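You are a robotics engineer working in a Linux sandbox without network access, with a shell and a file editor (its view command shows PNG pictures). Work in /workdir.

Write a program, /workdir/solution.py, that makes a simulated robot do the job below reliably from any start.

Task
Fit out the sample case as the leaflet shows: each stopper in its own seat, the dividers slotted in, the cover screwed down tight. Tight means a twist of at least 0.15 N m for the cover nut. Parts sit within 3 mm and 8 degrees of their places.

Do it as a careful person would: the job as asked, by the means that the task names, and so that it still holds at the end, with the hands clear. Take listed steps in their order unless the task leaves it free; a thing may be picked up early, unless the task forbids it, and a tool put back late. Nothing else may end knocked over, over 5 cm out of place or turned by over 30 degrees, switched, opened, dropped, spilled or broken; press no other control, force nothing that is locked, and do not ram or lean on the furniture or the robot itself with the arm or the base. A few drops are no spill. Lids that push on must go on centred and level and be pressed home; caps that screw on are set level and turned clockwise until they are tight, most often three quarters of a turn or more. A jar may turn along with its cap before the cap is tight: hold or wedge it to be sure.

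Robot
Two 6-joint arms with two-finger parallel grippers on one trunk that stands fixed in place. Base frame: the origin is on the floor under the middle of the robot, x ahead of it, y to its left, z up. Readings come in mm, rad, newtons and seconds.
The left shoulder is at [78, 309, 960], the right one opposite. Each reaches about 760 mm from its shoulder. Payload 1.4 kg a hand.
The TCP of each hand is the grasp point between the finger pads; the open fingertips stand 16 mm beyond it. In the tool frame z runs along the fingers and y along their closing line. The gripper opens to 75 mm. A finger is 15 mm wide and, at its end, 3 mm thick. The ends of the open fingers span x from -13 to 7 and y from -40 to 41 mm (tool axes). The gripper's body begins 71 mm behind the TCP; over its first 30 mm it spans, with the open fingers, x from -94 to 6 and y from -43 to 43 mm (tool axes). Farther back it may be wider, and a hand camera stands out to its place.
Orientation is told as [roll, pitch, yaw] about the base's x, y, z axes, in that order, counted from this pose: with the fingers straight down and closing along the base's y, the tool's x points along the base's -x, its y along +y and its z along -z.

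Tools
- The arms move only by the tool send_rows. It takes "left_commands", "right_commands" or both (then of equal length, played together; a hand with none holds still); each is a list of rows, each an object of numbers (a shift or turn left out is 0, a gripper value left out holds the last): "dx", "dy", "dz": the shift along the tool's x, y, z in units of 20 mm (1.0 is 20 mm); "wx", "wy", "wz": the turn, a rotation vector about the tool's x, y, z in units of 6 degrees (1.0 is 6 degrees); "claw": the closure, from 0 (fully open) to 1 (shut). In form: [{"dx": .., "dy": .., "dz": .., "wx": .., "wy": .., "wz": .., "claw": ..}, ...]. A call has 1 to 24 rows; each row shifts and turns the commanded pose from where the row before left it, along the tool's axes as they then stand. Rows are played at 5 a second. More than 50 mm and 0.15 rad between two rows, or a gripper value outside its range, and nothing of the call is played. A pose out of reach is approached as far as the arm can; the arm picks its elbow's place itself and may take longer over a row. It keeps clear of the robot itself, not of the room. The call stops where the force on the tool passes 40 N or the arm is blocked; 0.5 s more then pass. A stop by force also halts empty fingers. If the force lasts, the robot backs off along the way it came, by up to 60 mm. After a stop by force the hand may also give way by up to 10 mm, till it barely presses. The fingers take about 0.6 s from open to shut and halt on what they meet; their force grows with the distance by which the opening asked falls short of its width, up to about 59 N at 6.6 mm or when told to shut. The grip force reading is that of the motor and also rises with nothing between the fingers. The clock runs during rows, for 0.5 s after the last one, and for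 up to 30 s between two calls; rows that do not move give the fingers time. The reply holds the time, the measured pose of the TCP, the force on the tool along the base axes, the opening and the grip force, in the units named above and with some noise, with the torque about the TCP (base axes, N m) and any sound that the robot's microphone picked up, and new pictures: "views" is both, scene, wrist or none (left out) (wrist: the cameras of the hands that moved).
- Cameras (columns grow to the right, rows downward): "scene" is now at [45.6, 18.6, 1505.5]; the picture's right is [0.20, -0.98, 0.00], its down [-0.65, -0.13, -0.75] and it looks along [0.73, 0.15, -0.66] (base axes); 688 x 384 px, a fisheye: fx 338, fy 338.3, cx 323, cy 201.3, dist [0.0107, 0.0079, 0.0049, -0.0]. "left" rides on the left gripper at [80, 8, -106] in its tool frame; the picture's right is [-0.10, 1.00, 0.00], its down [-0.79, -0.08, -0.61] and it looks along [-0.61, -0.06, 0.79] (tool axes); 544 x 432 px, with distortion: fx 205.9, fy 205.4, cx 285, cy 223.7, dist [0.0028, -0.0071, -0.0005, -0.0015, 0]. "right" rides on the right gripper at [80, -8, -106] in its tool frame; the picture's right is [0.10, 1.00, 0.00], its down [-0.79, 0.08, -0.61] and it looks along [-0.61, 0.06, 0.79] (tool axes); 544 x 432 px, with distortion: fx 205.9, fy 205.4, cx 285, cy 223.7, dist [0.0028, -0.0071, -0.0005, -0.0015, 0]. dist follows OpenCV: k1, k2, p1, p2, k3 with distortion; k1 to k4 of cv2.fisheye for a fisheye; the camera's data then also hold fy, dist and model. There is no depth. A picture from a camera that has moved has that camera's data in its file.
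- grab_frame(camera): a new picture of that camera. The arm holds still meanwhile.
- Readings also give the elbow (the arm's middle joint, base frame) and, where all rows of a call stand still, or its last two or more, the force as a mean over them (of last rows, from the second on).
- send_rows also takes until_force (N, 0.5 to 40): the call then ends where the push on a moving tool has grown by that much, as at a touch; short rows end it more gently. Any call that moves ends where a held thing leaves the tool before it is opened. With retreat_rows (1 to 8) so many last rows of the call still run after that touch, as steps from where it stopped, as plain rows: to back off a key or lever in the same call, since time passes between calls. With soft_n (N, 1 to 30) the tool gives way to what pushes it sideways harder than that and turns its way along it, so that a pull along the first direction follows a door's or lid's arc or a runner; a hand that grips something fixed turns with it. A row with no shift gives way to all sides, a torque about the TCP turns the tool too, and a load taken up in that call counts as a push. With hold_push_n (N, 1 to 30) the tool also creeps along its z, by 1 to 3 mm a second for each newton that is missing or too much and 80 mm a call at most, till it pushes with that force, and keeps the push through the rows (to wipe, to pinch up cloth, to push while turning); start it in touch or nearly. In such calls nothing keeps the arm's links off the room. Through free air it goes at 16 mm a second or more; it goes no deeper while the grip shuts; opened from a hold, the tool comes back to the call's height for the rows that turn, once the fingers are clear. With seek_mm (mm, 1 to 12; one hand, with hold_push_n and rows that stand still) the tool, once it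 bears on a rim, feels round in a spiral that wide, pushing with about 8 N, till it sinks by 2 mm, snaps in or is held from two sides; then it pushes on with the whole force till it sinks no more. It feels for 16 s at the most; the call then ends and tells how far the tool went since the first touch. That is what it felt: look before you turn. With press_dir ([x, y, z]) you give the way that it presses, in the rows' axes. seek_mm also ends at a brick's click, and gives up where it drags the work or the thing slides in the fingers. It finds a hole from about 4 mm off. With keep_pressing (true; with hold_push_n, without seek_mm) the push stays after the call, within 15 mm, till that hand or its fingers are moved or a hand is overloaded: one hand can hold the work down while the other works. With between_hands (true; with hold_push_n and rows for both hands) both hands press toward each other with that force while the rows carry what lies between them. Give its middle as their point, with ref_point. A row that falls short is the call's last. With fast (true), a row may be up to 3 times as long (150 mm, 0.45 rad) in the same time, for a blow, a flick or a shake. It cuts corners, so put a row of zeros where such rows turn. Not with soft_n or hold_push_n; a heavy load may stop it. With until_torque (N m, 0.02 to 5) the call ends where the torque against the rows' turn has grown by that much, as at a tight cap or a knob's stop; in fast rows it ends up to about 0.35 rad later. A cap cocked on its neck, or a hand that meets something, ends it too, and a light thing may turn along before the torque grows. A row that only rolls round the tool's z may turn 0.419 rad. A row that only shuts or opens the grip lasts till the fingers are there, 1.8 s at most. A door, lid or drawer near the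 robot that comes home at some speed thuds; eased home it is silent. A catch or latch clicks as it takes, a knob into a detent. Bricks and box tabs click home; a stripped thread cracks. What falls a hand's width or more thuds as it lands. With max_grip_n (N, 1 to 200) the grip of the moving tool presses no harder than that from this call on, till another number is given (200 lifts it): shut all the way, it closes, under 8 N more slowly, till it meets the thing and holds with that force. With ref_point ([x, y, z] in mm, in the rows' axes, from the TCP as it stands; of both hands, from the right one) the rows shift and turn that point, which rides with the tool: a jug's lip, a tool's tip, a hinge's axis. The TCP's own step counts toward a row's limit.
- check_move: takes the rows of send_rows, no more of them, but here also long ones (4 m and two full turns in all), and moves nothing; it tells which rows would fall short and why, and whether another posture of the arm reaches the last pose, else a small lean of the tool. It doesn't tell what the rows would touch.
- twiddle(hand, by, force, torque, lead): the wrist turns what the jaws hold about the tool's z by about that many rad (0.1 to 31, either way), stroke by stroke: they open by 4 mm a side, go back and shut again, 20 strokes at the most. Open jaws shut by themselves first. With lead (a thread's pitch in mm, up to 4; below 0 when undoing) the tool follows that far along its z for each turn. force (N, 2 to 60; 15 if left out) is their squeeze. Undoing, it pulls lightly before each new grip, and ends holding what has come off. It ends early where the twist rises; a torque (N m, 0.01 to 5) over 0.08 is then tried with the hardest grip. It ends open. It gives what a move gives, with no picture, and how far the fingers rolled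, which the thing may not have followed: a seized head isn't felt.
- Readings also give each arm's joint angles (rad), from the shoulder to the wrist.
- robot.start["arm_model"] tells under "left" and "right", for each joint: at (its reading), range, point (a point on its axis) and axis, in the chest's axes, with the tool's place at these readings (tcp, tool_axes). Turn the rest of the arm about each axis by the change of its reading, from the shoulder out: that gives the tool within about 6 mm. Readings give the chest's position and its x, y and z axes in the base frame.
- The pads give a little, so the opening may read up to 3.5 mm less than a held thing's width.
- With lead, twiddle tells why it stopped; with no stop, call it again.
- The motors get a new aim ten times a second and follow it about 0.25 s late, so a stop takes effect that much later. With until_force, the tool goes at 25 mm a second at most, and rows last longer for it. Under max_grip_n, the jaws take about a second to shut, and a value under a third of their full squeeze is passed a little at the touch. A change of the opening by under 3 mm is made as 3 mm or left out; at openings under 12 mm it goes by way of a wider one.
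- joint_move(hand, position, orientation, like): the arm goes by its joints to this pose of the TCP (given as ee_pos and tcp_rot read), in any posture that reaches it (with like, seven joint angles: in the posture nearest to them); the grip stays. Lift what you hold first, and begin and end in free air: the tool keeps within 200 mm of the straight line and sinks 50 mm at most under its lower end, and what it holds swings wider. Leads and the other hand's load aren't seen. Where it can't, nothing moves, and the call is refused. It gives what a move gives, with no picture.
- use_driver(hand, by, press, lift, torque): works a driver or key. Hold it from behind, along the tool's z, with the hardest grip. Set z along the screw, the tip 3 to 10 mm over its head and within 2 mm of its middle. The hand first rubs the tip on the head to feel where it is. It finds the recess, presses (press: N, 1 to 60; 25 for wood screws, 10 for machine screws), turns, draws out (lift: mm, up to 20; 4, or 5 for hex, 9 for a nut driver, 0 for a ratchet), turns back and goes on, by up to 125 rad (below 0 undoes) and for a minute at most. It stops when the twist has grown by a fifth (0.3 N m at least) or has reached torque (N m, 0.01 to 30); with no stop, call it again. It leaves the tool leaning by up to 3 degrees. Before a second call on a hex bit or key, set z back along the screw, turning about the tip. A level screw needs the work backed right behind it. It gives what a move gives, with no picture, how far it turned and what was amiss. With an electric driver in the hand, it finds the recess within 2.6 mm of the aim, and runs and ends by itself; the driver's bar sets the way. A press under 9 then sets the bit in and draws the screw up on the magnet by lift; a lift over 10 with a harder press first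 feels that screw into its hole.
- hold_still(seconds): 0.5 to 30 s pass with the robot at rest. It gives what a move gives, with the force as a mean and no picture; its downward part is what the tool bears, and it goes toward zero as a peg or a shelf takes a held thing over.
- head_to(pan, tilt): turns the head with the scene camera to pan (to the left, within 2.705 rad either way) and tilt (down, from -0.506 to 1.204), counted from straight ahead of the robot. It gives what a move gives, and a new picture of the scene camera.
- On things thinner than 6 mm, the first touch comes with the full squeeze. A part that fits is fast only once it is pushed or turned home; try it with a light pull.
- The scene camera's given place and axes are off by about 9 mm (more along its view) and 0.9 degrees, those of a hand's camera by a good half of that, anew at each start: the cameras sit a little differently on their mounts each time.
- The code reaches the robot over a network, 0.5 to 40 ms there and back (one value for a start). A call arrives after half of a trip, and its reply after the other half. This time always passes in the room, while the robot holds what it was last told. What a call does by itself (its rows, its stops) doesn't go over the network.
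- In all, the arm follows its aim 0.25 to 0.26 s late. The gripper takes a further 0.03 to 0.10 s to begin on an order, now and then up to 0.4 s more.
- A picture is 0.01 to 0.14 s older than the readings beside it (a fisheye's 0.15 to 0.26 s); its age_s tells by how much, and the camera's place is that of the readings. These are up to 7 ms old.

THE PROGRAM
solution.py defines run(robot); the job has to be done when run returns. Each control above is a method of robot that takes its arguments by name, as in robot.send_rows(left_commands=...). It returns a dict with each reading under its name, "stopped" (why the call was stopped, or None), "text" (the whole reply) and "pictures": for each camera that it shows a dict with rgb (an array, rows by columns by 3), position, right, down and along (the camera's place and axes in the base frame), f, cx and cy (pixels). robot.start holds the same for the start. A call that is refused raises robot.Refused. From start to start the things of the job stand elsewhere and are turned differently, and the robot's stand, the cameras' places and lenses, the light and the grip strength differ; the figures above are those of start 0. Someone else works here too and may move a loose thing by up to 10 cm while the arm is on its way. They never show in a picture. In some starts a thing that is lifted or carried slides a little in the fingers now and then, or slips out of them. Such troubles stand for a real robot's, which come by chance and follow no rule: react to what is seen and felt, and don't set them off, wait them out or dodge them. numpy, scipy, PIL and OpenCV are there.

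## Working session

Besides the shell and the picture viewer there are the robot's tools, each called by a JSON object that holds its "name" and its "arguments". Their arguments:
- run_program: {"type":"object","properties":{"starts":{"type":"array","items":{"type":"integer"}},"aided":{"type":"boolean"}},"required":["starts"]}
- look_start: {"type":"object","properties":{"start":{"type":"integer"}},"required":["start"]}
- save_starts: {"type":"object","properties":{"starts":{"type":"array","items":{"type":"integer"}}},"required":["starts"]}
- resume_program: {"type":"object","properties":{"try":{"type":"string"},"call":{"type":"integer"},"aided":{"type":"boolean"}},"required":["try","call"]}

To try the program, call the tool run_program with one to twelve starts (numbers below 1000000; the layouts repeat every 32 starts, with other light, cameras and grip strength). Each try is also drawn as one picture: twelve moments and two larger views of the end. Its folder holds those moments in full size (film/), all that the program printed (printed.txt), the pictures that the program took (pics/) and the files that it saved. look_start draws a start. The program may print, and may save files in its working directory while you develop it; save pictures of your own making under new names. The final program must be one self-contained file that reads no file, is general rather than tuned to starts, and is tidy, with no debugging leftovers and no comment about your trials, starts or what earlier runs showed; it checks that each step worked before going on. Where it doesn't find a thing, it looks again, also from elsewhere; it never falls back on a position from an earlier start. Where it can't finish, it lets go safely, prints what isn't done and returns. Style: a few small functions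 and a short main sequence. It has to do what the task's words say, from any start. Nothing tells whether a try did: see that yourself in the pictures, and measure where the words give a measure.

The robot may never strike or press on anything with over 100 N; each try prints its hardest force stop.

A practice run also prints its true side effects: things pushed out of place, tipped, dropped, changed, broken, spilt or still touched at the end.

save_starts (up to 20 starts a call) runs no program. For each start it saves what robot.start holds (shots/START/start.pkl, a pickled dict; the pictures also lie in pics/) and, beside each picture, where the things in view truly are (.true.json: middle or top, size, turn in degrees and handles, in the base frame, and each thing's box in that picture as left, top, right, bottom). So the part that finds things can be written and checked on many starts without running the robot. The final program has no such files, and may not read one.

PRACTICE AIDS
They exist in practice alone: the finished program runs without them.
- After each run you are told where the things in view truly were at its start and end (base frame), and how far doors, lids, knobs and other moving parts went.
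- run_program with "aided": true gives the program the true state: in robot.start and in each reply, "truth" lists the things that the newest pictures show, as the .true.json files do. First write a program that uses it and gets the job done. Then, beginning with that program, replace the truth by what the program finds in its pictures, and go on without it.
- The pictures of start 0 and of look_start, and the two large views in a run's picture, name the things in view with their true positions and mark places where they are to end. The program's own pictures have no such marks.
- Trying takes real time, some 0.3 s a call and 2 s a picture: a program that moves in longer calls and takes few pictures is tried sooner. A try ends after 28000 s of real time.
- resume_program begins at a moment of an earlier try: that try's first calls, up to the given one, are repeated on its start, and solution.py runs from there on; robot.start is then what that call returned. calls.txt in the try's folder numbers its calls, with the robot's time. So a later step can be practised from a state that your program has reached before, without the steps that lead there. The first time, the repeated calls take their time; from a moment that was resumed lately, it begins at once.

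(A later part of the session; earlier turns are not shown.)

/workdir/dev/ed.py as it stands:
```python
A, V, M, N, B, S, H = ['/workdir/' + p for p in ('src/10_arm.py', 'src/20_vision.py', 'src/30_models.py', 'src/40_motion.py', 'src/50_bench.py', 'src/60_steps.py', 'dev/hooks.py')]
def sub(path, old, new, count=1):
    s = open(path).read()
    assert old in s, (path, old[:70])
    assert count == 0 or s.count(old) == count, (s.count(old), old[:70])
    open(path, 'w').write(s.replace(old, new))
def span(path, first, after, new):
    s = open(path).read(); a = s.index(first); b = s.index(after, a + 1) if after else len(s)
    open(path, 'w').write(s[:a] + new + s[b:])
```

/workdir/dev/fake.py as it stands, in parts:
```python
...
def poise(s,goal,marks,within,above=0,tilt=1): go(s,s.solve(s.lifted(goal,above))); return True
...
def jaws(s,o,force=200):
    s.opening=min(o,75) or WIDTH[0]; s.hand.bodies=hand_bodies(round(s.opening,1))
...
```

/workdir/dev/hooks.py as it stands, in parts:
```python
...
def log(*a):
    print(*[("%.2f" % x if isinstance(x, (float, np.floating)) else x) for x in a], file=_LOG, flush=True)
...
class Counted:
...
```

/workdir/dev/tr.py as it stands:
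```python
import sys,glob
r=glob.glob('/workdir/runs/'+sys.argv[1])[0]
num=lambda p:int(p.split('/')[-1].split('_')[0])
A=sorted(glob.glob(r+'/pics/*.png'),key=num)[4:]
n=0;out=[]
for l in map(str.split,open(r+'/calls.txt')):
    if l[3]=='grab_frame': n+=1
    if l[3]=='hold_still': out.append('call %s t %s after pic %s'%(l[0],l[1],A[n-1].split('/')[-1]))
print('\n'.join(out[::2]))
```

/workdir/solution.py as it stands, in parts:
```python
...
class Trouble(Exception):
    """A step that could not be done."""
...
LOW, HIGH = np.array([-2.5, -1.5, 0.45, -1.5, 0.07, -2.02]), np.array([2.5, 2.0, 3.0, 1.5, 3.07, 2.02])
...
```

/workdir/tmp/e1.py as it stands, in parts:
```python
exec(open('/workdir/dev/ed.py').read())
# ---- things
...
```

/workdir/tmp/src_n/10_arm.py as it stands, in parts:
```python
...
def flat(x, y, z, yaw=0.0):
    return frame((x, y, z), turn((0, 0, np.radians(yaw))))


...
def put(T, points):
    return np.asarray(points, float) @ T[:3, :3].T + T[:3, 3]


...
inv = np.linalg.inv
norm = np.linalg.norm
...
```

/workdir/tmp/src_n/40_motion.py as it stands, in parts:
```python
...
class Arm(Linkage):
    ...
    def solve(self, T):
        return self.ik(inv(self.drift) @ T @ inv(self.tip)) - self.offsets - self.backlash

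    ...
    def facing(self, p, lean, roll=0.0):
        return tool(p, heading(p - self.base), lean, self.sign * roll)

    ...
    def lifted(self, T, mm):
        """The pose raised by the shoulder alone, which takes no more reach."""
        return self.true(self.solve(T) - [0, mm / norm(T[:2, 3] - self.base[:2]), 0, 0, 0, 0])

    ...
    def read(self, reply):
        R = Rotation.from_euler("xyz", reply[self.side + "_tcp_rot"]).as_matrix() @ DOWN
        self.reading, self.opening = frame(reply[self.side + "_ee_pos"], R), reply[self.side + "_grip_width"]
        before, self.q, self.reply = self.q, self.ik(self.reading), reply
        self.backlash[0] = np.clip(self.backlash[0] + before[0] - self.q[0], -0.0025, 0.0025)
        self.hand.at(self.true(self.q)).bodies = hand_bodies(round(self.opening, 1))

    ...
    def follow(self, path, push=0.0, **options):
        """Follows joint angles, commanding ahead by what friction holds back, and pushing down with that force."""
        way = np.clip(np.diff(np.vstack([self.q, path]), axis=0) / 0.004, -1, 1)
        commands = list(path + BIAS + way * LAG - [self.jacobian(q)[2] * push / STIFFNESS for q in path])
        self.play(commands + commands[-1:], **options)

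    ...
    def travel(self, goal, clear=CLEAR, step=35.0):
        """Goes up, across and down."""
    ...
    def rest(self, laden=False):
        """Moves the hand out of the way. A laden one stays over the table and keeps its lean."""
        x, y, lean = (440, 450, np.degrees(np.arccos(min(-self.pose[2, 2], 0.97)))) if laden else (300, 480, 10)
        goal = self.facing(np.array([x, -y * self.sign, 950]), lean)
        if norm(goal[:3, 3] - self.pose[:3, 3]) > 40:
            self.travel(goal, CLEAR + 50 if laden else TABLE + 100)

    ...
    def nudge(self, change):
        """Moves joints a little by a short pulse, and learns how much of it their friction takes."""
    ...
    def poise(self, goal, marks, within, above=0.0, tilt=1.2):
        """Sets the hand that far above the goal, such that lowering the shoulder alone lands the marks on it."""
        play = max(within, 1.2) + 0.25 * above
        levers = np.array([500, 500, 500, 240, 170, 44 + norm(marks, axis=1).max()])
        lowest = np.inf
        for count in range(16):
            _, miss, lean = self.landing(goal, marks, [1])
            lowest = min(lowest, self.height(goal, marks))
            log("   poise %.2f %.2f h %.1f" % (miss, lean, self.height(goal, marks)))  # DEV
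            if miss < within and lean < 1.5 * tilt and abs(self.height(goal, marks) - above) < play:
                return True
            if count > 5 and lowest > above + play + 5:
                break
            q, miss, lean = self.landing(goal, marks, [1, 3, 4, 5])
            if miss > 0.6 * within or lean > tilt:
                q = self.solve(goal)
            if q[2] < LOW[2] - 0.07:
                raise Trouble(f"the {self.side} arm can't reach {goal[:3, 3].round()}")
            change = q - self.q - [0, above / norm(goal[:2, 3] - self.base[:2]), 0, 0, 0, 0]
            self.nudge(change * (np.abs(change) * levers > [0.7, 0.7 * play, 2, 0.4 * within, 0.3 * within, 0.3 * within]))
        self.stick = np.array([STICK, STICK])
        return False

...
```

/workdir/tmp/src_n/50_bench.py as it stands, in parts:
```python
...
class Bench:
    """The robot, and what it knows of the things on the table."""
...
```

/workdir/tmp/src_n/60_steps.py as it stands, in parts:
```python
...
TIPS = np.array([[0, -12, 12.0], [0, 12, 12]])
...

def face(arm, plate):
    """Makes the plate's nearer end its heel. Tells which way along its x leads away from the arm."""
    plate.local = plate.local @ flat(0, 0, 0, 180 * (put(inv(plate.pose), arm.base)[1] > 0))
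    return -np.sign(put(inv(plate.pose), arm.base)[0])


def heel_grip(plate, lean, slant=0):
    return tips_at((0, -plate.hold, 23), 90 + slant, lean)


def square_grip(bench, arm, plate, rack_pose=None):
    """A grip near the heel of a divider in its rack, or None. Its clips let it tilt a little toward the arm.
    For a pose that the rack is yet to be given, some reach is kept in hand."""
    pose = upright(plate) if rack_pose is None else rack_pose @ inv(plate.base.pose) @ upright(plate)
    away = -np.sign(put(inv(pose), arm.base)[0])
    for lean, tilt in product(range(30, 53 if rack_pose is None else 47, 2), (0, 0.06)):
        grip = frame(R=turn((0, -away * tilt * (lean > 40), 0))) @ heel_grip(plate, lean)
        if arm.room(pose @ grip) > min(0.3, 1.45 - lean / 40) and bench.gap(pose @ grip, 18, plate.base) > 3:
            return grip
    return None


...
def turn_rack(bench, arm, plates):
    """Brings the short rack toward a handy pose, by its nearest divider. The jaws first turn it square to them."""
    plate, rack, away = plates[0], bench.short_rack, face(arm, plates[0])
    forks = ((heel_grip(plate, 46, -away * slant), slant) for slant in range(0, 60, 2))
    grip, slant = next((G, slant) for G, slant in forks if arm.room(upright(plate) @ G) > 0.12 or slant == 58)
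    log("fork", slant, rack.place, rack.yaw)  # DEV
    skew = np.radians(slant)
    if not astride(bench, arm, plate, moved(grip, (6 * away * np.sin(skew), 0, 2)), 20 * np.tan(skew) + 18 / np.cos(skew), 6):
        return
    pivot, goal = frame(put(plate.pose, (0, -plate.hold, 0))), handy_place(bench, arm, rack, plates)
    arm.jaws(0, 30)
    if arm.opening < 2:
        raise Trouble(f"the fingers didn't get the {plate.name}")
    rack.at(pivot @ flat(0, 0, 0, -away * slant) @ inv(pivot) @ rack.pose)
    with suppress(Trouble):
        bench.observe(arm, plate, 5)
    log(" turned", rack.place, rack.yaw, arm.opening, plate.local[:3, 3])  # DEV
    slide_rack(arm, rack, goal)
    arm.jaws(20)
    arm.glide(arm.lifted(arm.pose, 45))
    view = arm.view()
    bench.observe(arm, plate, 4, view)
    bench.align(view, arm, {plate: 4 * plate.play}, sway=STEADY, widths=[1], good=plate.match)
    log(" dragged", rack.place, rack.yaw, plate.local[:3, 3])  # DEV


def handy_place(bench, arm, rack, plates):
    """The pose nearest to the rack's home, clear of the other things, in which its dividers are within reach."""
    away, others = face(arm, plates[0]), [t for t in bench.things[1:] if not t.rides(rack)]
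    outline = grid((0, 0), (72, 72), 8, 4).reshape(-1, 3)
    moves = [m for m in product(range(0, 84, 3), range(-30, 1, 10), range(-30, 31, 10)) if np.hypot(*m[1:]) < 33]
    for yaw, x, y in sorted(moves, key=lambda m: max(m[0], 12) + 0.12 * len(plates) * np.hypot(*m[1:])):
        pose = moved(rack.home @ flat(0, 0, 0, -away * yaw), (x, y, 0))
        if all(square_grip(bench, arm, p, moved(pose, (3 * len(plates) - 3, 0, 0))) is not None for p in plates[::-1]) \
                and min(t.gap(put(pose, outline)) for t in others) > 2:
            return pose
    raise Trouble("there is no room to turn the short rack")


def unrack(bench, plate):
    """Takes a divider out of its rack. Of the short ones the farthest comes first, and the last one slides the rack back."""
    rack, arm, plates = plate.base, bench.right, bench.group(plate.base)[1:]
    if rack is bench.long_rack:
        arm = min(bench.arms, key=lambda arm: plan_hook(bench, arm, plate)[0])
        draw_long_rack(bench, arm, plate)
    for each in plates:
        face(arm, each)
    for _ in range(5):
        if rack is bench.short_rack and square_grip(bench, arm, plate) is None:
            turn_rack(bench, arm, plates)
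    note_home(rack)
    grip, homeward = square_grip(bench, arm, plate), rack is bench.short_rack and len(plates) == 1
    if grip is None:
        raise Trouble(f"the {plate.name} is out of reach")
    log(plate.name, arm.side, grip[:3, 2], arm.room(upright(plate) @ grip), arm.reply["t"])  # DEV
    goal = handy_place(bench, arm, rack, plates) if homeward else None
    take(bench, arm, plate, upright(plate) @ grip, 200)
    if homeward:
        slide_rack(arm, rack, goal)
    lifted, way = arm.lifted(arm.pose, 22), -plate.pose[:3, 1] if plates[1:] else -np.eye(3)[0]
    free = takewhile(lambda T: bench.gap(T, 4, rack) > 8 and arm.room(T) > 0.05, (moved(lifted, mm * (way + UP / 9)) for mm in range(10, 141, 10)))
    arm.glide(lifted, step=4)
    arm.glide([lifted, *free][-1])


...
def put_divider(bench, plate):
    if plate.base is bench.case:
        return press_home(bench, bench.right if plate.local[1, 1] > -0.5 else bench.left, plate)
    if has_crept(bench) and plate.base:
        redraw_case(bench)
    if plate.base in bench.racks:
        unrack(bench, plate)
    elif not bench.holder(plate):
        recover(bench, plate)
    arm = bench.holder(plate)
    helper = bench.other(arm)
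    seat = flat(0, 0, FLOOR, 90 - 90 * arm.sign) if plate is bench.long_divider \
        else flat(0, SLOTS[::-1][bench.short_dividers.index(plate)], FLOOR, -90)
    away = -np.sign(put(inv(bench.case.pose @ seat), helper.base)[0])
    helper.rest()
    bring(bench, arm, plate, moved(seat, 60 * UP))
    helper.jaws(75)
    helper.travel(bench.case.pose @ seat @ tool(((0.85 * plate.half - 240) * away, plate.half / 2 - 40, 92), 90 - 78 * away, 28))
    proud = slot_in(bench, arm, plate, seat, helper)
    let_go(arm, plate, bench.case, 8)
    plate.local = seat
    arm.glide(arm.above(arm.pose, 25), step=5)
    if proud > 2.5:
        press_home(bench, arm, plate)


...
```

```bash
cd /workdir && cat > tmp/e.py <<'EOF'
exec(open('/workdir/dev/ed.py').read())
span(S, 'def face(arm, plate):', 'def heel_grip(', '''def outward(arm, pose):
    """Which way along the x of a pose leads away from the arm."""
    return -np.sign(put(inv(pose), arm.base)[0])


def face(arm, *plates):
    """Makes the nearer end of the first plate its heel, and the same end of the others."""
    along = -put(inv(plates[0].pose), arm.base)[1] * plates[0].pose[:3, 1]
    for plate in plates:
        plate.local = plate.local @ flat(0, 0, 0, 180 * (plate.pose[:3, 1] @ along < 0))
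    return outward(arm, plates[0].pose)


''')
sub(S, "    away = -np.sign(put(inv(pose), arm.base)[0])\n", "    away = outward(arm, pose)\n")
sub(S, "plates[0], bench.short_rack, face(arm, plates[0])", "plates[0], bench.short_rack, outward(arm, plates[0].pose)")
sub(S, "away, others = face(arm, plates[0]),", "away, others = outward(arm, plates[0].pose),")
sub(S, '''    for each in plates:
        face(arm, each)
''', '''    face(arm, *plates)
''')
sub(S, "away = -np.sign(put(inv(bench.case.pose @ seat), helper.base)[0])", "away = outward(helper, bench.case.pose @ seat)")
sub(N, '''            self.nudge(change * (np.abs(change) * levers > [0.7, 0.7 * play, 2, 0.4 * within, 0.3 * within, 0.3 * within]))
''', '''            if abs(change[2]) > 0.1:        # near its full reach, the elbow swings too far for a pulse
                self.follow(np.linspace(self.q, self.q + change, int(abs(change[2]) / 0.03) + 2)[1:])
            else:
                self.nudge(change * (np.abs(change) * levers > [0.7, 0.7 * play, 2, 0.4 * within, 0.3 * within, 0.3 * within]))
''')
EOF
python tmp/e.py; grep -n "outward" src/*.py | cut -c1-150; cat dev/full.py; sed -n 30,80p dev/hooks.py | cut -c1-220
```

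```text
src/40_motion.py:42:        """The hand at p, or that far behind it, leaning outward by at least that much and by as much as it takes to reach."""
src/40_motion.py:121:        """The pose lifted to at least that height, and leant outward and drawn in if it takes that."""
src/40_motion.py:122:        rise, outward = max(z - T[2, 3], 0), flat(0, 0, 0, heading(T[:3, 3] - self.base))
src/40_motion.py:123:        poses = [frame(T[:3, 3] + rise * UP - 100 * lean * outward[:3, 0], turn(-lean * outward[:3, 1]) @ T[:3, :3])
src/60_steps.py:486:def outward(arm, pose):
src/60_steps.py:496:    return outward(arm, plates[0].pose)
src/60_steps.py:507:    away = outward(arm, pose)
src/60_steps.py:627:    plate, rack, away = plates[0], bench.short_rack, outward(arm, plates[0].pose)
src/60_steps.py:653:    away, others = outward(arm, plates[0].pose), [t for t in bench.things[1:] if not t.rides(rack)]
src/60_steps.py:803:    away = outward(helper, bench.case.pose @ seat)
def main(robot):
    robot = Counted(robot)
    _run(robot)
    log("END", robot.t, "real", int(time.time() - _T0))
        def f(**a):
            self.n += 1
            if time.time() - _T0 > CAP[0]: raise RuntimeError('time cap')
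            r = getattr(self.r, k)(**a)
            self.t = r.get("t", self.t)
            if r.get("truth"): TRUTH["last"] = r["truth"]
            for l in r["text"].split("\n"):
                if re.search("sound|thud|click|crack|left the|leaves", l, re.I): log("  HEARD", self.t, l[:150])
            return r
        return f
def trouble(b):
    r = b.robot.grab_frame(camera="scene")
    _N[0] += 1; cv2.imwrite("f%03d.jpg" % _N[0], r["pictures"]["scene"]["rgb"][:, :, ::-1]); log("  [%03d] trouble scene" % _N[0])
    for a in b.arms:
        r = b.robot.grab_frame(camera=a.side)
        _N[0] += 1; cv2.imwrite("f%03d.jpg" % _N[0], r["pictures"][a.side]["rgb"][::-1, ::-1, ::-1]); log("  [%03d] trouble" % _N[0], a.side, a.opening)
    try: save(b, "tr%03d" % _N[0])
    except Exception as e: log("no save", e)
_run, _insist = run, insist
def insist(b, step, *things):
    log("STEP", step.__name__, *[t.name for t in things], b.robot.t, "call", b.robot.n, "real", int(time.time() - _T0))
    ok = _insist(b, step, *things)
    T = TRUTH.get("last", []); c = [x for x in T if x["name"] == "sample case"]
    for t in things:
        if c and t.rides(b.case) and t in b.stoppers + b.short_dividers + [b.long_divider]:
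            C = flat(*c[0]["centre"][:2], TABLE, c[0]["yaw"] + 90)
            for x in T:
                p = put(inv(C), x["centre"])
                if x["name"] == t.name and norm(p[:2] - t.local[:2, 3]) < 20: log(" TRUE", p.round(1), "tilt", x["tilt"])
    return ok
def save(b, name):
    for a in b.arms: a.reply = {k: v for k, v in a.reply.items() if k != 'pictures'}
    class P(pickle.Pickler):
        def persistent_id(s, o):
            if o is b.robot: return 'robot'
            if isinstance(o, type) and globals().get(o.__name__) is o and o.__name__ in ('Body', 'Thing', 'Arm', 'Bench', 'View'): return o.__name__
    b.calls = b.robot.n
    with open(name + '.ck', 'wb') as f: P(f).dump(b)
    log('SAVED', name, 'call', b.calls, 't', max(a.reply['t'] for a in b.arms))
def load(robot, path):
    robot = Counted(robot)
    class U(pickle.Unpickler):
        def persistent_load(s, k): return robot if k == 'robot' else globals()[k]
    b = U(open('/workdir/runs/' + path + '.ck', 'rb')).load(); robot.n = b.calls
    return b
def run(robot):
    import traceback
    try: main(robot)
    except Exception: log('CRASH', traceback.format_exc()[-900:]); print('CRASH')
def renew(b):
    """new models into an old checkpoint"""
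```

```bash
cd /workdir && export OMP_NUM_THREADS=1; sed -i 's/\boutward(/far_side(/g' src/60_steps.py && dev/build.sh dev/hooks.py dev/full.py; (timeout 300 python dev/fake.py 5 9 20 21 22 > tmp/f1.txt 2>&1 &  timeout 300 python dev/fake.py 5 23 24 25 26 > tmp/f2.txt 2>&1; wait); tail -n 8 tmp/f1.txt tmp/f2.txt | cut -c1-200
cat > dev/x_far.py <<'EOF'
def main(robot):
    robot = Counted(robot)
    b = Bench(robot)
    for a in b.arms:
        a.jaws(0, 5)
        for lean, e0, e1 in ((6, 0.73, 0.42), (6, 0.55, 0.85), (46, 0.75, 0.43), (46, 0.55, 0.44)):
            P = lambda e: min((a.facing(np.array([x, -200 * a.sign, 900.]), lean) for x in np.arange(480, 800, 0.5)), key=lambda T: abs(a.solve(T)[2] - e))
            a.travel(a.lifted(P(e0), 18))
            log("CASE", a.side, lean, e0, e1, a.q)
            try:
                log(a.poise(P(e1), TIPS, 1.2, 8, tilt=3), a.q, a.reply[a.side + "_contact_force"])
            except Trouble as why:
                log("TROUBLE", why)
        a.rest()
EOF
dev/build.sh dev/hooks.py dev/x_far.py
```

```text
2301 solution.py
==> tmp/f1.txt <==
9 
20 
21 
22 

==> tmp/f2.txt <==
23 
24 
25 
26 
2311 solution.py
```

{"name": "run_program", "arguments": {"starts": [808], "aided": true}}

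```text
start 808: the program ran to its end; ended at 102 s after 63 calls; force stops 0; side effects: none; picture: runs/074_start808/film.png
truly, at the start (base frame, mm): sample case middle [569.0, -4.0, 770.0], turned -95.0 degrees; long wine cork middle [455.0, -382.0, 760.0], turned -91.0 degrees; natural wine cork middle [459.0, -229.0, 760.0], turned -91.0 degrees; fat sparkling cork middle [454.0, -433.0, 763.0], turned -91.0 degrees; dark granule cork middle [458.0, -280.0, 759.0], turned -91.0 degrees; short wine cork middle [456.0, -331.0, 759.0], turned -91.0 degrees; plastic-top stopper middle [528.0, -333.0, 764.0], turned -91.0 degrees; wood-top stopper middle [526.0, -435.0, 765.0], turned -91.0 degrees; jar bung middle [531.0, -231.0, 760.0], turned -91.0 degrees; metal-top stopper middle [530.0, -282.0, 764.0], turned -91.0 degrees; tapered flask cork middle [527.0, -384.0, 764.0], turned -91.0 degrees; long divider middle [743.0, 31.0, 766.0], turned -99.0 degrees; short divider middle [658.0, -331.0, 766.0], turned -77.0 degrees; short divider middle [693.0, -323.0, 766.0], turned -77.0 degrees; short divider middle [728.0, -314.0, 766.0], turned -77.0 degrees; short divider middle [763.0, -306.0, 766.0], turned -77.0 degrees
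truly, at the end (base frame, mm): sample case middle [569.0, -4.0, 770.0], turned -95.0 degrees; long wine cork middle [455.0, -382.0, 760.0], turned -91.0 degrees; natural wine cork middle [459.0, -229.0, 760.0], turned -91.0 degrees; fat sparkling cork middle [454.0, -433.0, 763.0], turned -91.0 degrees; dark granule cork middle [458.0, -280.0, 759.0], turned -91.0 degrees; short wine cork middle [456.0, -331.0, 759.0], turned -91.0 degrees; plastic-top stopper middle [528.0, -333.0, 764.0], turned -91.0 degrees; wood-top stopper middle [526.0, -435.0, 765.0], turned -91.0 degrees; jar bung middle [531.0, -231.0, 760.0], turned -91.0 degrees; metal-top stopper middle [530.0, -282.0, 764.0], turned -91.0 degrees; tapered flask cork middle [527.0, -384.0, 764.0], turned -91.0 degrees; long divider middle [743.0, 31.0, 766.0], turned -99.0 degrees; short divider middle [658.0, -331.0, 766.0], turned -77.0 degrees; short divider middle [693.0, -323.0, 766.0], turned -77.0 degrees; short divider middle [728.0, -314.0, 766.0], turned -77.0 degrees; short divider middle [763.0, -306.0, 766.0], turned -77.0 degrees
```

```bash
cd /workdir && cat $(ls -d runs/*_start808 | tail -1)/log.txt | cut -c1-140
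```

```text
CASE left 6 0.73 0.42 [0.21 0.89 0.76 1.33 1.58 0.  ]
   poise 14.68 0.55 h 21.7
   poise 1.45 0.56 h 9.4
    nudge [ 0.    0.    0.   -0.   -9.08 -0.  ] [ 0.48 21.98  8.25  0.73 -9.18 -0.51]
   poise 1.73 0.26 h -2.6
    nudge [  0.   -22.51   0.    -6.48   0.    -0.  ] [  0.57  -0.13 -34.89   7.02   0.17   0.55]
   poise 2.04 0.61 h 5.5
    nudge [ 0.   -0.    0.    7.66 -0.   -0.  ] [ -0.58  -0.81 -10.53   8.34   0.07   0.42]
   poise 1.52 0.46 h 8.4
    nudge [ 0.   0.   0.   5.6 -0.  -0. ] [ 0.24  2.66 20.21  1.13 -0.19 -0.74]
   poise 2.03 0.41 h 2.6
    nudge [  0.   -11.27   0.    -7.63   0.    -0.  ] [ -0.74 -13.81  17.61 -22.8    0.11   0.25]
   poise 1.22 0.60 h 4.6
    nudge [ 0.   -6.5   0.    4.48 -0.   -0.  ] [  0.66  -0.32 -37.32  20.64   0.02  -0.35]
   poise 1.69 0.48 h 13.7
    nudge [ 0.   12.95  0.    6.32 -0.   -0.  ] [  0.12 -13.76   9.58  -8.82   0.22   1.1 ]
   poise 2.50 0.71 h 17.8
    nudge [ 0.   21.82  0.    9.43 -0.   -0.  ] [ 1.08 17.79 18.66  9.56 -0.32 -0.89]
   poise 3.00 0.55 h 5.3
    nudge [  0.    -5.53   0.   -11.38  -0.    -0.  ] [ -0.45 -12.15  11.58 -24.43   0.04  -0.46]
   poise 1.60 0.69 h 7.9
    nudge [ 0.  0.  0.  6. -0. -0.] [-1.01  3.18 -7.56 17.38 -0.05 -0.01]
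   poise 1.80 0.30 h 8.4
    nudge [ 0.    0.    0.   -6.77 -0.   -0.  ] [ -0.38  -0.85  16.61 -19.76  -0.03  -0.38]
   poise 0.78 0.57 h 4.7
    nudge [ 0.   -6.33  0.    2.82 -0.   -0.  ] [  0.06 -12.89  20.73  -5.84   0.     0.07]
   poise 1.14 0.36 h 5.8
True [0.21 1.06 0.5  1.46 1.57 0.  ] [3.8, -1.1, 0.5]
CASE left 6 0.55 0.85 [0.21 1.02 0.58 1.43 1.57 0.  ]
   poise 17.36 0.90 h 9.7
   poise 1.58 0.49 h 3.0
    nudge [  0.   -10.49   0.     2.68  -9.28  -6.55] [ -1.34 -11.43  -1.9    1.39  -6.36 -11.26]
   poise 1.05 0.46 h 8.5
True [ 0.22  0.88  0.84  1.3   1.56 -0.01] [-1.2, 0.4, 0.0]
CASE left 46 0.75 0.43 [ 0.16  1.01  0.74  0.57  1.57 -0.  ]
   poise 18.95 1.10 h 19.5
   poise 3.44 0.62 h 13.7
    nudge [ 0.    6.91  0.    9.12 16.12 -0.  ] [  1.35  40.17 -51.35  39.15  11.6   -0.52]
   poise 0.87 0.44 h 2.3
TROUBLE the left arm can't reach [710. 200. 900.]
CASE left 46 0.55 0.44 [ 0.15  1.14  0.53  0.66  1.58 -0.  ]
   poise 4.32 0.41 h 9.3
    nudge [  0.     7.45   0.   -21.9    5.99  -0.  ] [  0.62  -3.71   2.92 -25.23   2.93  -0.87]
   poise 0.62 0.85 h 14.4
    nudge [ 0.    9.81  0.    0.    3.05 -0.  ] [ 0.1  17.36  5.69  1.95  0.14 -0.  ]
   poise 1.04 0.69 h 0.6
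    nudge [  0.   -10.16   0.    -4.66   2.91  -0.  ] [  0.67  -1.44 -11.75   1.19   4.46   0.49]
   poise 0.55 0.97 h 6.1
True [ 0.16  1.15  0.53  0.64  1.58 -0.  ] [-0.5, -0.9, 0.3]
CASE right 6 0.73 0.42 [ 0.22  0.91  0.71  1.35  1.57 -0.01]
   poise 11.66 1.03 h 23.8
   poise 19.45 4.42 h 10.1
    nudge [ 0.    5.48  0.   75.21  0.    9.86] [-0.79  2.36 27.32 -3.75 -1.23 13.93]
   poise 16.15 3.85 h 2.2
    nudge [  0.   -10.85   0.    62.61  -0.    -0.  ] [-1.02 -0.64 -6.14 -1.22  0.2   0.96]
   poise 17.44 4.10 h 4.0
    nudge [ 0.   -7.05  0.   67.54 -3.65 -5.98] [ -1.28   3.14  -2.48   3.43  -2.21 -12.08]
   poise 16.96 3.97 h 3.1
    nudge [ 0.   -8.91  0.   65.6  -5.06  0.  ] [ 0.38 -4.43 12.43 -5.97 -4.92  0.37]
   poise 16.53 4.00 h 2.2
    nudge [  0.   -10.85   0.    64.07  -0.     0.  ] [ -0.62   7.5  -42.6   11.09  -0.11   0.41]
   poise 20.21 4.56 h 9.1
    nudge [ 0.    0.    0.   78.41 -0.    0.  ] [-0.01 -9.06 -2.98 -9.95 -0.16  0.03]
   poise 23.20 5.20 h 14.3
    nudge [ 0.   14.    0.   90.11 -0.    0.  ] [ -0.61  13.05 -32.57  11.53  -0.2   -0.58]
   poise 25.08 5.46 h 16.1
TROUBLE the right arm can't reach [ 531. -200.  900.]
CASE right 6 0.55 0.85 [ 0.21  1.03  0.57  1.41  1.57 -0.  ]
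   poise 22.66 1.08 h 5.4
   poise 2.62 0.51 h 3.4
    nudge [ 0.   -9.57  0.    3.53 14.01  0.  ] [  0.14 -20.02   2.54   7.48  14.02   0.14]
   poise 1.55 0.49 h 11.7
    nudge [ 0.    9.03  0.   -5.91  0.    0.  ] [  0.52   4.4    3.19 -16.6   -0.2   -1.47]
   poise 2.18 0.79 h 8.8
    nudge [0.   0.   0.   8.22 0.   0.  ] [ 0.24  2.8  -2.75 13.97  0.29  2.23]
   poise 1.03 0.43 h 8.4
True [0.23 0.87 0.85 1.3  1.58 0.  ] [3.0, 0.9, 0.4]
CASE right 46 0.75 0.43 [ 0.16  0.99  0.77  0.56  1.58 -0.01]
   poise 20.57 1.11 h 22.3
   poise 2.46 0.55 h 12.7
    nudge [  0.     7.23   0.     0.   -11.23  10.22] [ -0.74   4.85  -6.38   3.54 -11.67  15.14]
   poise 0.35 0.57 h 11.6
    nudge [ 0.    5.39  0.    0.   -2.13 -0.  ] [ 0.37  3.25 -3.19  1.95  0.26  0.27]
   poise 0.39 0.57 h 10.5
True [0.15 1.19 0.43 0.7  1.56 0.01] [-2.4, -0.1, -0.7]
CASE right 46 0.55 0.44 [0.15 1.15 0.55 0.64 1.57 0.01]
   poise 3.44 0.50 h -1.9
    nudge [  0.   -10.97   0.   -17.7   -3.52  -5.94] [  0.33 -10.49   0.93 -23.41  -7.18  -6.08]
   poise 1.32 1.18 h 8.1
    nudge [ 0.   -0.    0.    5.06  4.81 -0.  ] [ 0.61  1.51 10.8   3.69  5.15  1.12]
   poise 1.28 0.73 h 2.1
    nudge [ 0.   -7.36  0.   -6.35  0.   -0.  ] [-1.22 -2.33  3.27 -6.94 -2.15 -0.16]
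   poise 0.86 0.99 h 3.4
    nudge [ 0.   -6.52  0.   -0.    3.94 -0.  ] [ -0.11 -11.16   5.13  -0.97   1.94  -0.09]
   poise 0.96 0.89 h 8.6
True [0.15 1.12 0.57 0.61 1.57 0.  ] [0.6, 0.2, -0.2]
```

```bash
cd /workdir && cat > tmp/e.py <<'EOF'
exec(open('/workdir/dev/ed.py').read())
sub(N, '''            if q[2] < LOW[2] - 0.07:
                raise Trouble(f"the {self.side} arm can't reach {goal[:3, 3].round()}")
''', '''                if q[2] < LOW[2] - 0.07:
                    raise Trouble(f"the {self.side} arm can't reach {goal[:3, 3].round()}")
''')
EOF
python tmp/e.py; grep -n "def poise" -A27 src/40_motion.py; dev/final.sh && python dev/unused.py; cp solution.py tmp/final_3.py; cp -r src tmp/src_o; grep -n " log(\|DEV\|open(\|truth" solution.py | head
```

```text
170:    def poise(self, goal, marks, within, above=0.0, tilt=1.2):
171-        """Sets the hand that far above the goal, such that lowering the shoulder alone lands the marks on it."""
172-        play = max(within, 1.2) + 0.25 * above
173-        levers = np.array([500, 500, 500, 240, 170, 44 + norm(marks, axis=1).max()])
174-        lowest = np.inf
175-        for count in range(16):
176-            _, miss, lean = self.landing(goal, marks, [1])
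177-            lowest = min(lowest, self.height(goal, marks))
178-            log("   poise %.2f %.2f h %.1f" % (miss, lean, self.height(goal, marks)))  # DEV
179-            if miss < within and lean < 1.5 * tilt and abs(self.height(goal, marks) - above) < play:
180-                return True
181-            if count > 5 and lowest > above + play + 5:
182-                break
183-            q, miss, lean = self.landing(goal, marks, [1, 3, 4, 5])
184-            if miss > 0.6 * within or lean > tilt:
185-                q = self.solve(goal)
186-                if q[2] < LOW[2] - 0.07:
187-                    raise Trouble(f"the {self.side} arm can't reach {goal[:3, 3].round()}")
188-            change = q - self.q - [0, above / norm(goal[:2, 3] - self.base[:2]), 0, 0, 0, 0]
189-            if abs(change[2]) > 0.1:        # near its full reach, the elbow swings too far for a pulse
190-                self.follow(np.linspace(self.q, self.q + change, int(abs(change[2]) / 0.03) + 2)[1:])
191-            else:
192-                self.nudge(change * (np.abs(change) * levers > [0.7, 0.7 * play, 2, 0.4 * within, 0.3 * within, 0.3 * within]))
193-        self.stick = np.array([STICK, STICK])
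194-        return False
195-
196-    def lower(self, goal, marks, beyond=0.0):
197-        """Lowers the shoulder alone to that far beyond the goal. Tells how high above the goal the marks stay."""
2137 solution.py
unused: ['run']
unused methods: []
```

{"name": "run_program", "arguments": {"starts": [564,597,630,663,696,873]}}

```text
start 564: the program ran to its end; ended at 2928 s after 1926 calls; force stops 0; side effects: none; picture: runs/075_start564/film.png
truly, at the start (base frame, mm): sample case middle [595.0, -10.0, 770.0], turned -84.0 degrees; long wine cork middle [472.0, -378.0, 760.0], turned -94.0 degrees; natural wine cork middle [483.0, -226.0, 760.0], turned -94.0 degrees; fat sparkling cork middle [469.0, -429.0, 763.0], turned -94.0 degrees; dark granule cork middle [479.0, -277.0, 759.0], turned -94.0 degrees; short wine cork middle [476.0, -327.0, 759.0], turned -94.0 degrees; plastic-top stopper middle [547.0, -332.0, 764.0], turned -94.0 degrees; wood-top stopper middle [540.0, -434.0, 765.0], turned -94.0 degrees; jar bung middle [555.0, -231.0, 760.0], turned -94.0 degrees; metal-top stopper middle [551.0, -282.0, 764.0], turned -94.0 degrees; tapered flask cork middle [544.0, -383.0, 764.0], turned -94.0 degrees; long divider middle [725.0, 0.0, 766.0], turned -90.0 degrees; short divider middle [651.0, -299.0, 766.0], turned -84.0 degrees; short divider middle [687.0, -295.0, 766.0], turned -84.0 degrees; short divider middle [723.0, -291.0, 766.0], turned -84.0 degrees; short divider middle [759.0, -287.0, 766.0], turned -84.0 degrees
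truly, at the end (base frame, mm): sample case middle [575.0, -11.0, 770.0], turned -84.0 degrees; long wine cork middle [527.0, 104.0, 761.0], turned -84.0 degrees; natural wine cork middle [533.0, 44.0, 760.0], turned -84.0 degrees; fat sparkling cork middle [540.0, -17.0, 763.0], turned -84.0 degrees; dark granule cork middle [545.0, -73.0, 760.0], turned -84.0 degrees; short wine cork middle [553.0, -134.0, 759.0], turned -84.0 degrees; plastic-top stopper middle [599.0, 112.0, 765.0], turned -59.0 degrees; wood-top stopper middle [604.0, 52.0, 765.0], turned -83.0 degrees; metal-top stopper middle [616.0, -68.0, 765.0], turned -44.0 degrees; tapered flask cork middle [621.0, -128.0, 765.0], turned -124.0 degrees; long divider middle [575.0, -11.0, 766.0], turned -84.0 degrees; short divider middle [584.0, -100.0, 766.0], turned 6.0 degrees; short divider middle [578.0, -41.0, 766.0], turned 6.0 degrees; short divider middle [572.0, 19.0, 766.0], turned 6.0 degrees; short divider middle [566.0, 79.0, 766.0], turned 6.0 degrees; case cover middle [574.0, -10.0, 799.0], turned -84.0 degrees
Trouble: the plastic-top stopper doesn't go into its ring.
Trouble: the right arm was stopped: stopped in row 1 (right hand): the held thing left the tool; the commanded pose is now the measured one.
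The case is fitted out and its cover is screwed down.

start 597: the program ran to its end; ended at 3224 s after 2136 calls; force stops 0; side effects: none; picture: runs/075_start597/film.png
truly, at the start (base frame, mm): sample case middle [597.0, 3.0, 770.0], turned -88.0 degrees; long wine cork middle [454.0, -367.0, 760.0], turned -93.0 degrees; natural wine cork middle [462.0, -215.0, 760.0], turned -93.0 degrees; fat sparkling cork middle [451.0, -418.0, 763.0], turned -93.0 degrees; dark granule cork middle [459.0, -266.0, 759.0], turned -93.0 degrees; short wine cork middle [456.0, -316.0, 759.0], turned -93.0 degrees; plastic-top stopper middle [528.0, -321.0, 764.0], turned -93.0 degrees; wood-top stopper middle [522.0, -422.0, 765.0], turned -93.0 degrees; jar bung middle [534.0, -219.0, 760.0], turned -93.0 degrees; metal-top stopper middle [531.0, -270.0, 764.0], turned -93.0 degrees; tapered flask cork middle [525.0, -372.0, 764.0], turned -93.0 degrees; long divider middle [732.0, -20.0, 766.0], turned -96.0 degrees; short divider middle [619.0, -274.0, 766.0], turned -82.0 degrees; short divider middle [655.0, -269.0, 766.0], turned -82.0 degrees; short divider middle [691.0, -264.0, 766.0], turned -82.0 degrees; short divider middle [726.0, -259.0, 766.0], turned -82.0 degrees
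truly, at the end (base frame, mm): sample case middle [573.0, 6.0, 770.0], turned -90.0 degrees; long wine cork middle [538.0, 127.0, 761.0], turned -90.0 degrees; natural wine cork middle [538.0, 64.0, 760.0], turned -90.0 degrees; fat sparkling cork middle [539.0, 7.0, 763.0], turned -90.0 degrees; dark granule cork middle [539.0, -54.0, 760.0], turned -90.0 degrees; short wine cork middle [539.0, -115.0, 759.0], turned -90.0 degrees; wood-top stopper middle [609.0, 66.0, 765.0], turned -79.0 degrees; metal-top stopper middle [609.0, -54.0, 764.0], turned -100.0 degrees; tapered flask cork middle [609.0, -114.0, 765.0], turned -89.0 degrees; long divider middle [574.0, 6.0, 766.0], turned -90.0 degrees; short divider middle [574.0, -84.0, 766.0], turned 0.0 degrees; short divider middle [574.0, -24.0, 766.0], turned 0.0 degrees; short divider middle [574.0, 36.0, 766.0], turned 0.0 degrees; short divider middle [573.0, 96.0, 766.0], turned 0.0 degrees; case cover middle [574.0, 6.0, 799.0], turned -90.0 degrees; cover nut middle [628.0, 164.0, 796.0], turned -90.0 degrees
Trouble: the cover nut isn't where it was.
Trouble: the left arm was stopped: stopped in row 15 (left hand): the held thing left the tool; the commanded pose is now the measured one.
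The case is fitted out and its cover is screwed down.

start 630: the program ran to its end; ended at 2911 s after 1885 calls; force stops 0; side effects: none; picture: runs/075_start630/film.png
truly, at the start (base frame, mm): sample case middle [583.0, -5.0, 770.0], turned -97.0 degrees; long wine cork middle [454.0, -376.0, 760.0], turned -100.0 degrees; natural wine cork middle [479.0, -225.0, 760.0], turned -100.0 degrees; fat sparkling cork middle [445.0, -426.0, 763.0], turned -100.0 degrees; dark granule cork middle [471.0, -275.0, 759.0], turned -100.0 degrees; short wine cork middle [462.0, -326.0, 759.0], turned -100.0 degrees; plastic-top stopper middle [533.0, -338.0, 764.0], turned -100.0 degrees; wood-top stopper middle [516.0, -438.0, 765.0], turned -100.0 degrees; jar bung middle [550.0, -237.0, 760.0], turned -100.0 degrees; metal-top stopper middle [542.0, -287.0, 764.0], turned -100.0 degrees; tapered flask cork middle [525.0, -388.0, 764.0], turned -100.0 degrees; long divider middle [750.0, -28.0, 766.0], turned -100.0 degrees; short divider middle [641.0, -278.0, 766.0], turned -105.0 degrees; short divider middle [676.0, -287.0, 766.0], turned -105.0 degrees; short divider middle [710.0, -297.0, 766.0], turned -105.0 degrees; short divider middle [745.0, -306.0, 766.0], turned -105.0 degrees
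truly, at the end (base frame, mm): sample case middle [562.0, -7.0, 770.0], turned -98.0 degrees; long wine cork middle [542.0, 115.0, 760.0], turned -98.0 degrees; natural wine cork middle [536.0, 59.0, 760.0], turned -98.0 degrees; fat sparkling cork middle [527.0, -3.0, 763.0], turned -97.0 degrees; dark granule cork middle [520.0, -62.0, 760.0], turned -98.0 degrees; short wine cork middle [511.0, -120.0, 759.0], turned -98.0 degrees; plastic-top stopper middle [613.0, 108.0, 764.0], turned -68.0 degrees; wood-top stopper middle [605.0, 48.0, 765.0], turned -87.0 degrees; metal-top stopper middle [589.0, -70.0, 765.0], turned -108.0 degrees; tapered flask cork middle [581.0, -130.0, 765.0], turned -108.0 degrees; long divider middle [562.0, -7.0, 766.0], turned -98.0 degrees; short divider middle [551.0, -96.0, 766.0], turned 172.0 degrees; short divider middle [559.0, -36.0, 766.0], turned 172.0 degrees; short divider middle [567.0, 23.0, 766.0], turned 172.0 degrees; short divider middle [574.0, 83.0, 766.0], turned 173.0 degrees; case cover middle [561.0, -7.0, 799.0], turned -98.0 degrees
Trouble: the cover nut isn't where it was.
Trouble: the long wine cork doesn't sit right.
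The case is fitted out and its cover is screwed down.

start 663: the program ran to its end; ended at 3059 s after 1958 calls; force stops 0; side effects: none; picture: runs/075_start663/film.png
truly, at the start (base frame, mm): sample case middle [567.0, 3.0, 770.0], turned -92.0 degrees; long wine cork middle [509.0, -399.0, 760.0], turned -70.0 degrees; natural wine cork middle [456.0, -256.0, 760.0], turned -70.0 degrees; fat sparkling cork middle [527.0, -447.0, 763.0], turned -70.0 degrees; dark granule cork middle [474.0, -303.0, 759.0], turned -70.0 degrees; short wine cork middle [491.0, -351.0, 759.0], turned -70.0 degrees; plastic-top stopper middle [559.0, -327.0, 764.0], turned -70.0 degrees; wood-top stopper middle [594.0, -422.0, 765.0], turned -70.0 degrees; jar bung middle [524.0, -231.0, 760.0], turned -70.0 degrees; metal-top stopper middle [541.0, -279.0, 764.0], turned -70.0 degrees; tapered flask cork middle [577.0, -374.0, 764.0], turned -70.0 degrees; long divider middle [726.0, -68.0, 766.0], turned -81.0 degrees; short divider middle [699.0, -364.0, 766.0], turned -54.0 degrees; short divider middle [728.0, -343.0, 766.0], turned -54.0 degrees; short divider middle [757.0, -322.0, 766.0], turned -54.0 degrees; short divider middle [786.0, -300.0, 766.0], turned -54.0 degrees
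truly, at the end (base frame, mm): sample case middle [547.0, 6.0, 770.0], turned -93.0 degrees; long wine cork middle [517.0, 127.0, 761.0], turned -92.0 degrees; natural wine cork middle [515.0, 67.0, 760.0], turned -93.0 degrees; fat sparkling cork middle [513.0, 9.0, 763.0], turned -93.0 degrees; dark granule cork middle [509.0, -52.0, 760.0], turned -93.0 degrees; short wine cork middle [506.0, -114.0, 759.0], turned -93.0 degrees; plastic-top stopper middle [588.0, 124.0, 764.0], turned -32.0 degrees; wood-top stopper middle [585.0, 64.0, 765.0], turned -63.0 degrees; metal-top stopper middle [579.0, -56.0, 765.0], turned -71.0 degrees; long divider middle [547.0, 6.0, 766.0], turned -93.0 degrees; short divider middle [543.0, -84.0, 766.0], turned -3.0 degrees; short divider middle [546.0, -24.0, 766.0], turned -2.0 degrees; short divider middle [549.0, 36.0, 766.0], turned -3.0 degrees; short divider middle [552.0, 96.0, 766.0], turned -2.0 degrees; case cover middle [546.0, 5.0, 799.0], turned -93.0 degrees; cover nut middle [609.0, 161.0, 796.0], turned -50.0 degrees
Trouble: the right arm was stopped: stopped in row 7 (right hand): the held thing left the tool; the commanded pose is now the measured one.
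The dark granule cork has fallen out of the fingers.
Trouble: the long divider isn't where it was.
Trouble: the long divider isn't where it was.
Trouble: the long divider isn't where it was.
Trouble: the long divider isn't where it was.
Trouble: the left arm was stopped: stopped in row 8 (left hand): the held thing left the tool; the commanded pose is now the measured one.
The cover has fallen out of the fingers.
Trouble: the nut isn't level on its stud.
Trouble: the left arm was stopped: stopped in row 5 (left hand): the held thing left the tool; the commanded pose is now the measured one.
The cover nut has fallen out of the fingers.
The case is fitted out and its cover is screwed down.

start 696: the program ran to its end; ended at 2793 s after 1814 calls; force stops 0; side effects: none; picture: runs/075_start696/film.png
truly, at the start (base frame, mm): sample case middle [578.0, 6.0, 770.0], turned -92.0 degrees; long wine cork middle [466.0, -387.0, 760.0], turned -94.0 degrees; natural wine cork middle [478.0, -234.0, 760.0], turned -94.0 degrees; fat sparkling cork middle [462.0, -437.0, 763.0], turned -94.0 degrees; dark granule cork middle [474.0, -285.0, 759.0], turned -94.0 degrees; short wine cork middle [470.0, -336.0, 759.0], turned -94.0 degrees; plastic-top stopper middle [542.0, -341.0, 764.0], turned -94.0 degrees; wood-top stopper middle [534.0, -443.0, 765.0], turned -94.0 degrees; jar bung middle [549.0, -240.0, 760.0], turned -94.0 degrees; metal-top stopper middle [545.0, -290.0, 764.0], turned -94.0 degrees; tapered flask cork middle [538.0, -392.0, 764.0], turned -94.0 degrees; long divider middle [725.0, 38.0, 766.0], turned -95.0 degrees; short divider middle [664.0, -295.0, 766.0], turned -98.0 degrees; short divider middle [700.0,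 -300.0, 766.0], turned -98.0 degrees; short divider middle [735.0, -304.0, 766.0], turned -98.0 degrees; short divider middle [771.0, -309.0, 766.0], turned -98.0 degrees
truly, at the end (base frame, mm): sample case middle [557.0, -3.0, 770.0], turned -93.0 degrees; long wine cork middle [528.0, 120.0, 761.0], turned -93.0 degrees; natural wine cork middle [525.0, 60.0, 760.0], turned -93.0 degrees; fat sparkling cork middle [522.0, -2.0, 763.0], turned -93.0 degrees; dark granule cork middle [520.0, -62.0, 760.0], turned -93.0 degrees; short wine cork middle [516.0, -122.0, 759.0], turned -93.0 degrees; plastic-top stopper middle [599.0, 115.0, 765.0], turned -73.0 degrees; wood-top stopper middle [596.0, 55.0, 765.0], turned -92.0 degrees; metal-top stopper middle [590.0, -65.0, 764.0], turned -35.0 degrees; tapered flask cork middle [586.0, -125.0, 764.0], turned -93.0 degrees; long divider middle [558.0, -3.0, 766.0], turned -93.0 degrees; short divider middle [553.0, -93.0, 766.0], turned 177.0 degrees; short divider middle [556.0, -33.0, 766.0], turned 177.0 degrees; short divider middle [559.0, 27.0, 766.0], turned 177.0 degrees; short divider middle [562.0, 87.0, 766.0], turned 177.0 degrees; case cover middle [558.0, -4.0, 799.0], turned -93.0 degrees
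Trouble: the metal-top stopper isn't where it was.
The case is fitted out and its cover is screwed down.

start 873: the program ran to its end; ended at 2924 s after 1943 calls; force stops 0; side effects: none; picture: runs/075_start873/film.png
truly, at the start (base frame, mm): sample case middle [577.0, 6.0, 770.0], turned -95.0 degrees; long wine cork middle [488.0, -387.0, 760.0], turned -88.0 degrees; natural wine cork middle [482.0, -234.0, 760.0], turned -88.0 degrees; fat sparkling cork middle [490.0, -438.0, 763.0], turned -88.0 degrees; dark granule cork middle [484.0, -285.0, 759.0], turned -88.0 degrees; short wine cork middle [486.0, -336.0, 759.0], turned -88.0 degrees; plastic-top stopper middle [558.0, -334.0, 764.0], turned -88.0 degrees; wood-top stopper middle [562.0, -435.0, 765.0], turned -88.0 degrees; jar bung middle [554.0, -232.0, 760.0], turned -88.0 degrees; metal-top stopper middle [556.0, -283.0, 764.0], turned -88.0 degrees; tapered flask cork middle [560.0, -385.0, 764.0], turned -88.0 degrees; long divider middle [728.0, 42.0, 766.0], turned -97.0 degrees; short divider middle [643.0, -354.0, 766.0], turned -95.0 degrees; short divider middle [679.0, -357.0, 766.0], turned -95.0 degrees; short divider middle [715.0, -361.0, 766.0], turned -95.0 degrees; short divider middle [750.0, -364.0, 766.0], turned -95.0 degrees
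truly, at the end (base frame, mm): sample case middle [560.0, -3.0, 770.0], turned -97.0 degrees; long wine cork middle [541.0, 122.0, 761.0], turned -97.0 degrees; natural wine cork middle [532.0, 62.0, 760.0], turned -97.0 degrees; fat sparkling cork middle [524.0, 1.0, 763.0], turned -97.0 degrees; dark granule cork middle [517.0, -57.0, 760.0], turned -97.0 degrees; short wine cork middle [510.0, -117.0, 759.0], turned -97.0 degrees; plastic-top stopper middle [610.0, 112.0, 765.0], turned -48.0 degrees; wood-top stopper middle [602.0, 52.0, 765.0], turned -89.0 degrees; metal-top stopper middle [587.0, -67.0, 765.0], turned -77.0 degrees; tapered flask cork middle [579.0, -126.0, 765.0], turned -117.0 degrees; long divider middle [560.0, -3.0, 766.0], turned -97.0 degrees; short divider middle [549.0, -92.0, 766.0], turned -7.0 degrees; short divider middle [556.0, -33.0, 766.0], turned -7.0 degrees; short divider middle [563.0, 27.0, 766.0], turned -7.0 degrees; short divider middle [571.0, 87.0, 766.0], turned -7.0 degrees; case cover middle [561.0, -2.0, 799.0], turned -97.0 degrees
Trouble: the short wine cork isn't where it was.
The case is fitted out and its cover is screwed down.
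```

```bash
cd /workdir && export OMP_NUM_THREADS=1; cat > dev/ends.py <<'EOF'
import numpy as np,sys
# case x,y,yaw ; then parts x,y
seats=[(-35,y) for y in (120,60,0,-60,-120)]+[(35.5,y) for y in (120,60,0,-60,-120)]+[(0,y) for y in (0,-90,-30,30,90)]
for line in sys.stdin:
    n,*v=line.split(); v=np.array(v,float); c,a,P=v[:2],np.radians(v[2]+90),v[3:].reshape(-1,2)
    L=(P-c)@np.array([[np.cos(a),-np.sin(a)],[np.sin(a),np.cos(a)]])
    print(n,np.linalg.norm(L[:,None]-np.array(seats),axis=2).min(1).round(1))
EOF
python dev/ends.py <<'EOF'
564 575 -11 -84 527 104 533 44 540 -17 545 -73 553 -134 599 112 604 52 616 -68 621 -128 575 -11 584 -100 578 -41 572 19 566 79
597 573.5 6 -90 538 127 538 64 539 7 539 -54 539 -115 609 66 609 -54 609 -114 574 6 574 -84 574 -24 574 36 573 96
630 562 -7 -97.6 542 115 536 59 527 -3 520 -62 511 -120 613 108 605 48 589 -70 581 -130 562 -7 551 -96 559 -36 567 23 574 83
663 547 6 -92.6 517 127 515 67 513 9 509 -52 506 -114 588 124 585 64 579 -56 547 6 543 -84 546 -24 549 36 552 96
696 557.5 -3 -93 528 120 525 60 522 -2 520 -62 516 -122 599 115 596 55 590 -65 586 -125 558 -3 553 -93 556 -33 559 27 562 87
873 560 -3 -97 541 122 532 62 524 1 517 -57 510 -117 610 112 602 52 587 -67 579 -126 560 -3 549 -92 556 -33 563 27 571 87
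EOF
python dev/tr.py 075_start663
```

```text
564 [0.9 1.4 2.3 2.  0.3 1.2 0.4 1.2 2.3 0.  0.7 0.2 0.2 0.6]
597 [1.1 2.1 1.1 0.5 1.1 0.  0.  0.  0.5 0.5 0.5 0.5 0.5]
630 [2.  2.  0.7 0.6 1.4 0.8 0.3 1.2 0.7 0.  0.9 1.2 1.1 0.8]
663 [0.7 0.6 1.7 0.5 1.8 0.3 0.4 0.9 0.  0.1 0.4 0.6 0.9]
696 [1.6 1.4 1.  1.1 1.  0.2 0.1 0.3 0.7 0.5 0.2 0.1 0.1 0.2]
873 [2.  1.3 1.3 1.6 1.1 0.3 0.6 0.9 1.7 0.  0.3 0.4 0.7 0.7]
call 282 t 390.7 after pic 314_right.png
call 694 t 927.5 after pic 744_left.png
call 705 t 945.5 after pic 756_left.png
call 716 t 963.4 after pic 767_left.png
call 727 t 981.3 after pic 778_left.png
call 1085 t 1468.5 after pic 1140_left.png
call 1357 t 1969.4 after pic 1420_left.png
call 1405 t 2029.5 after pic 1465_left.png
call 1953 t 3051.2 after pic 2022_left.png
```

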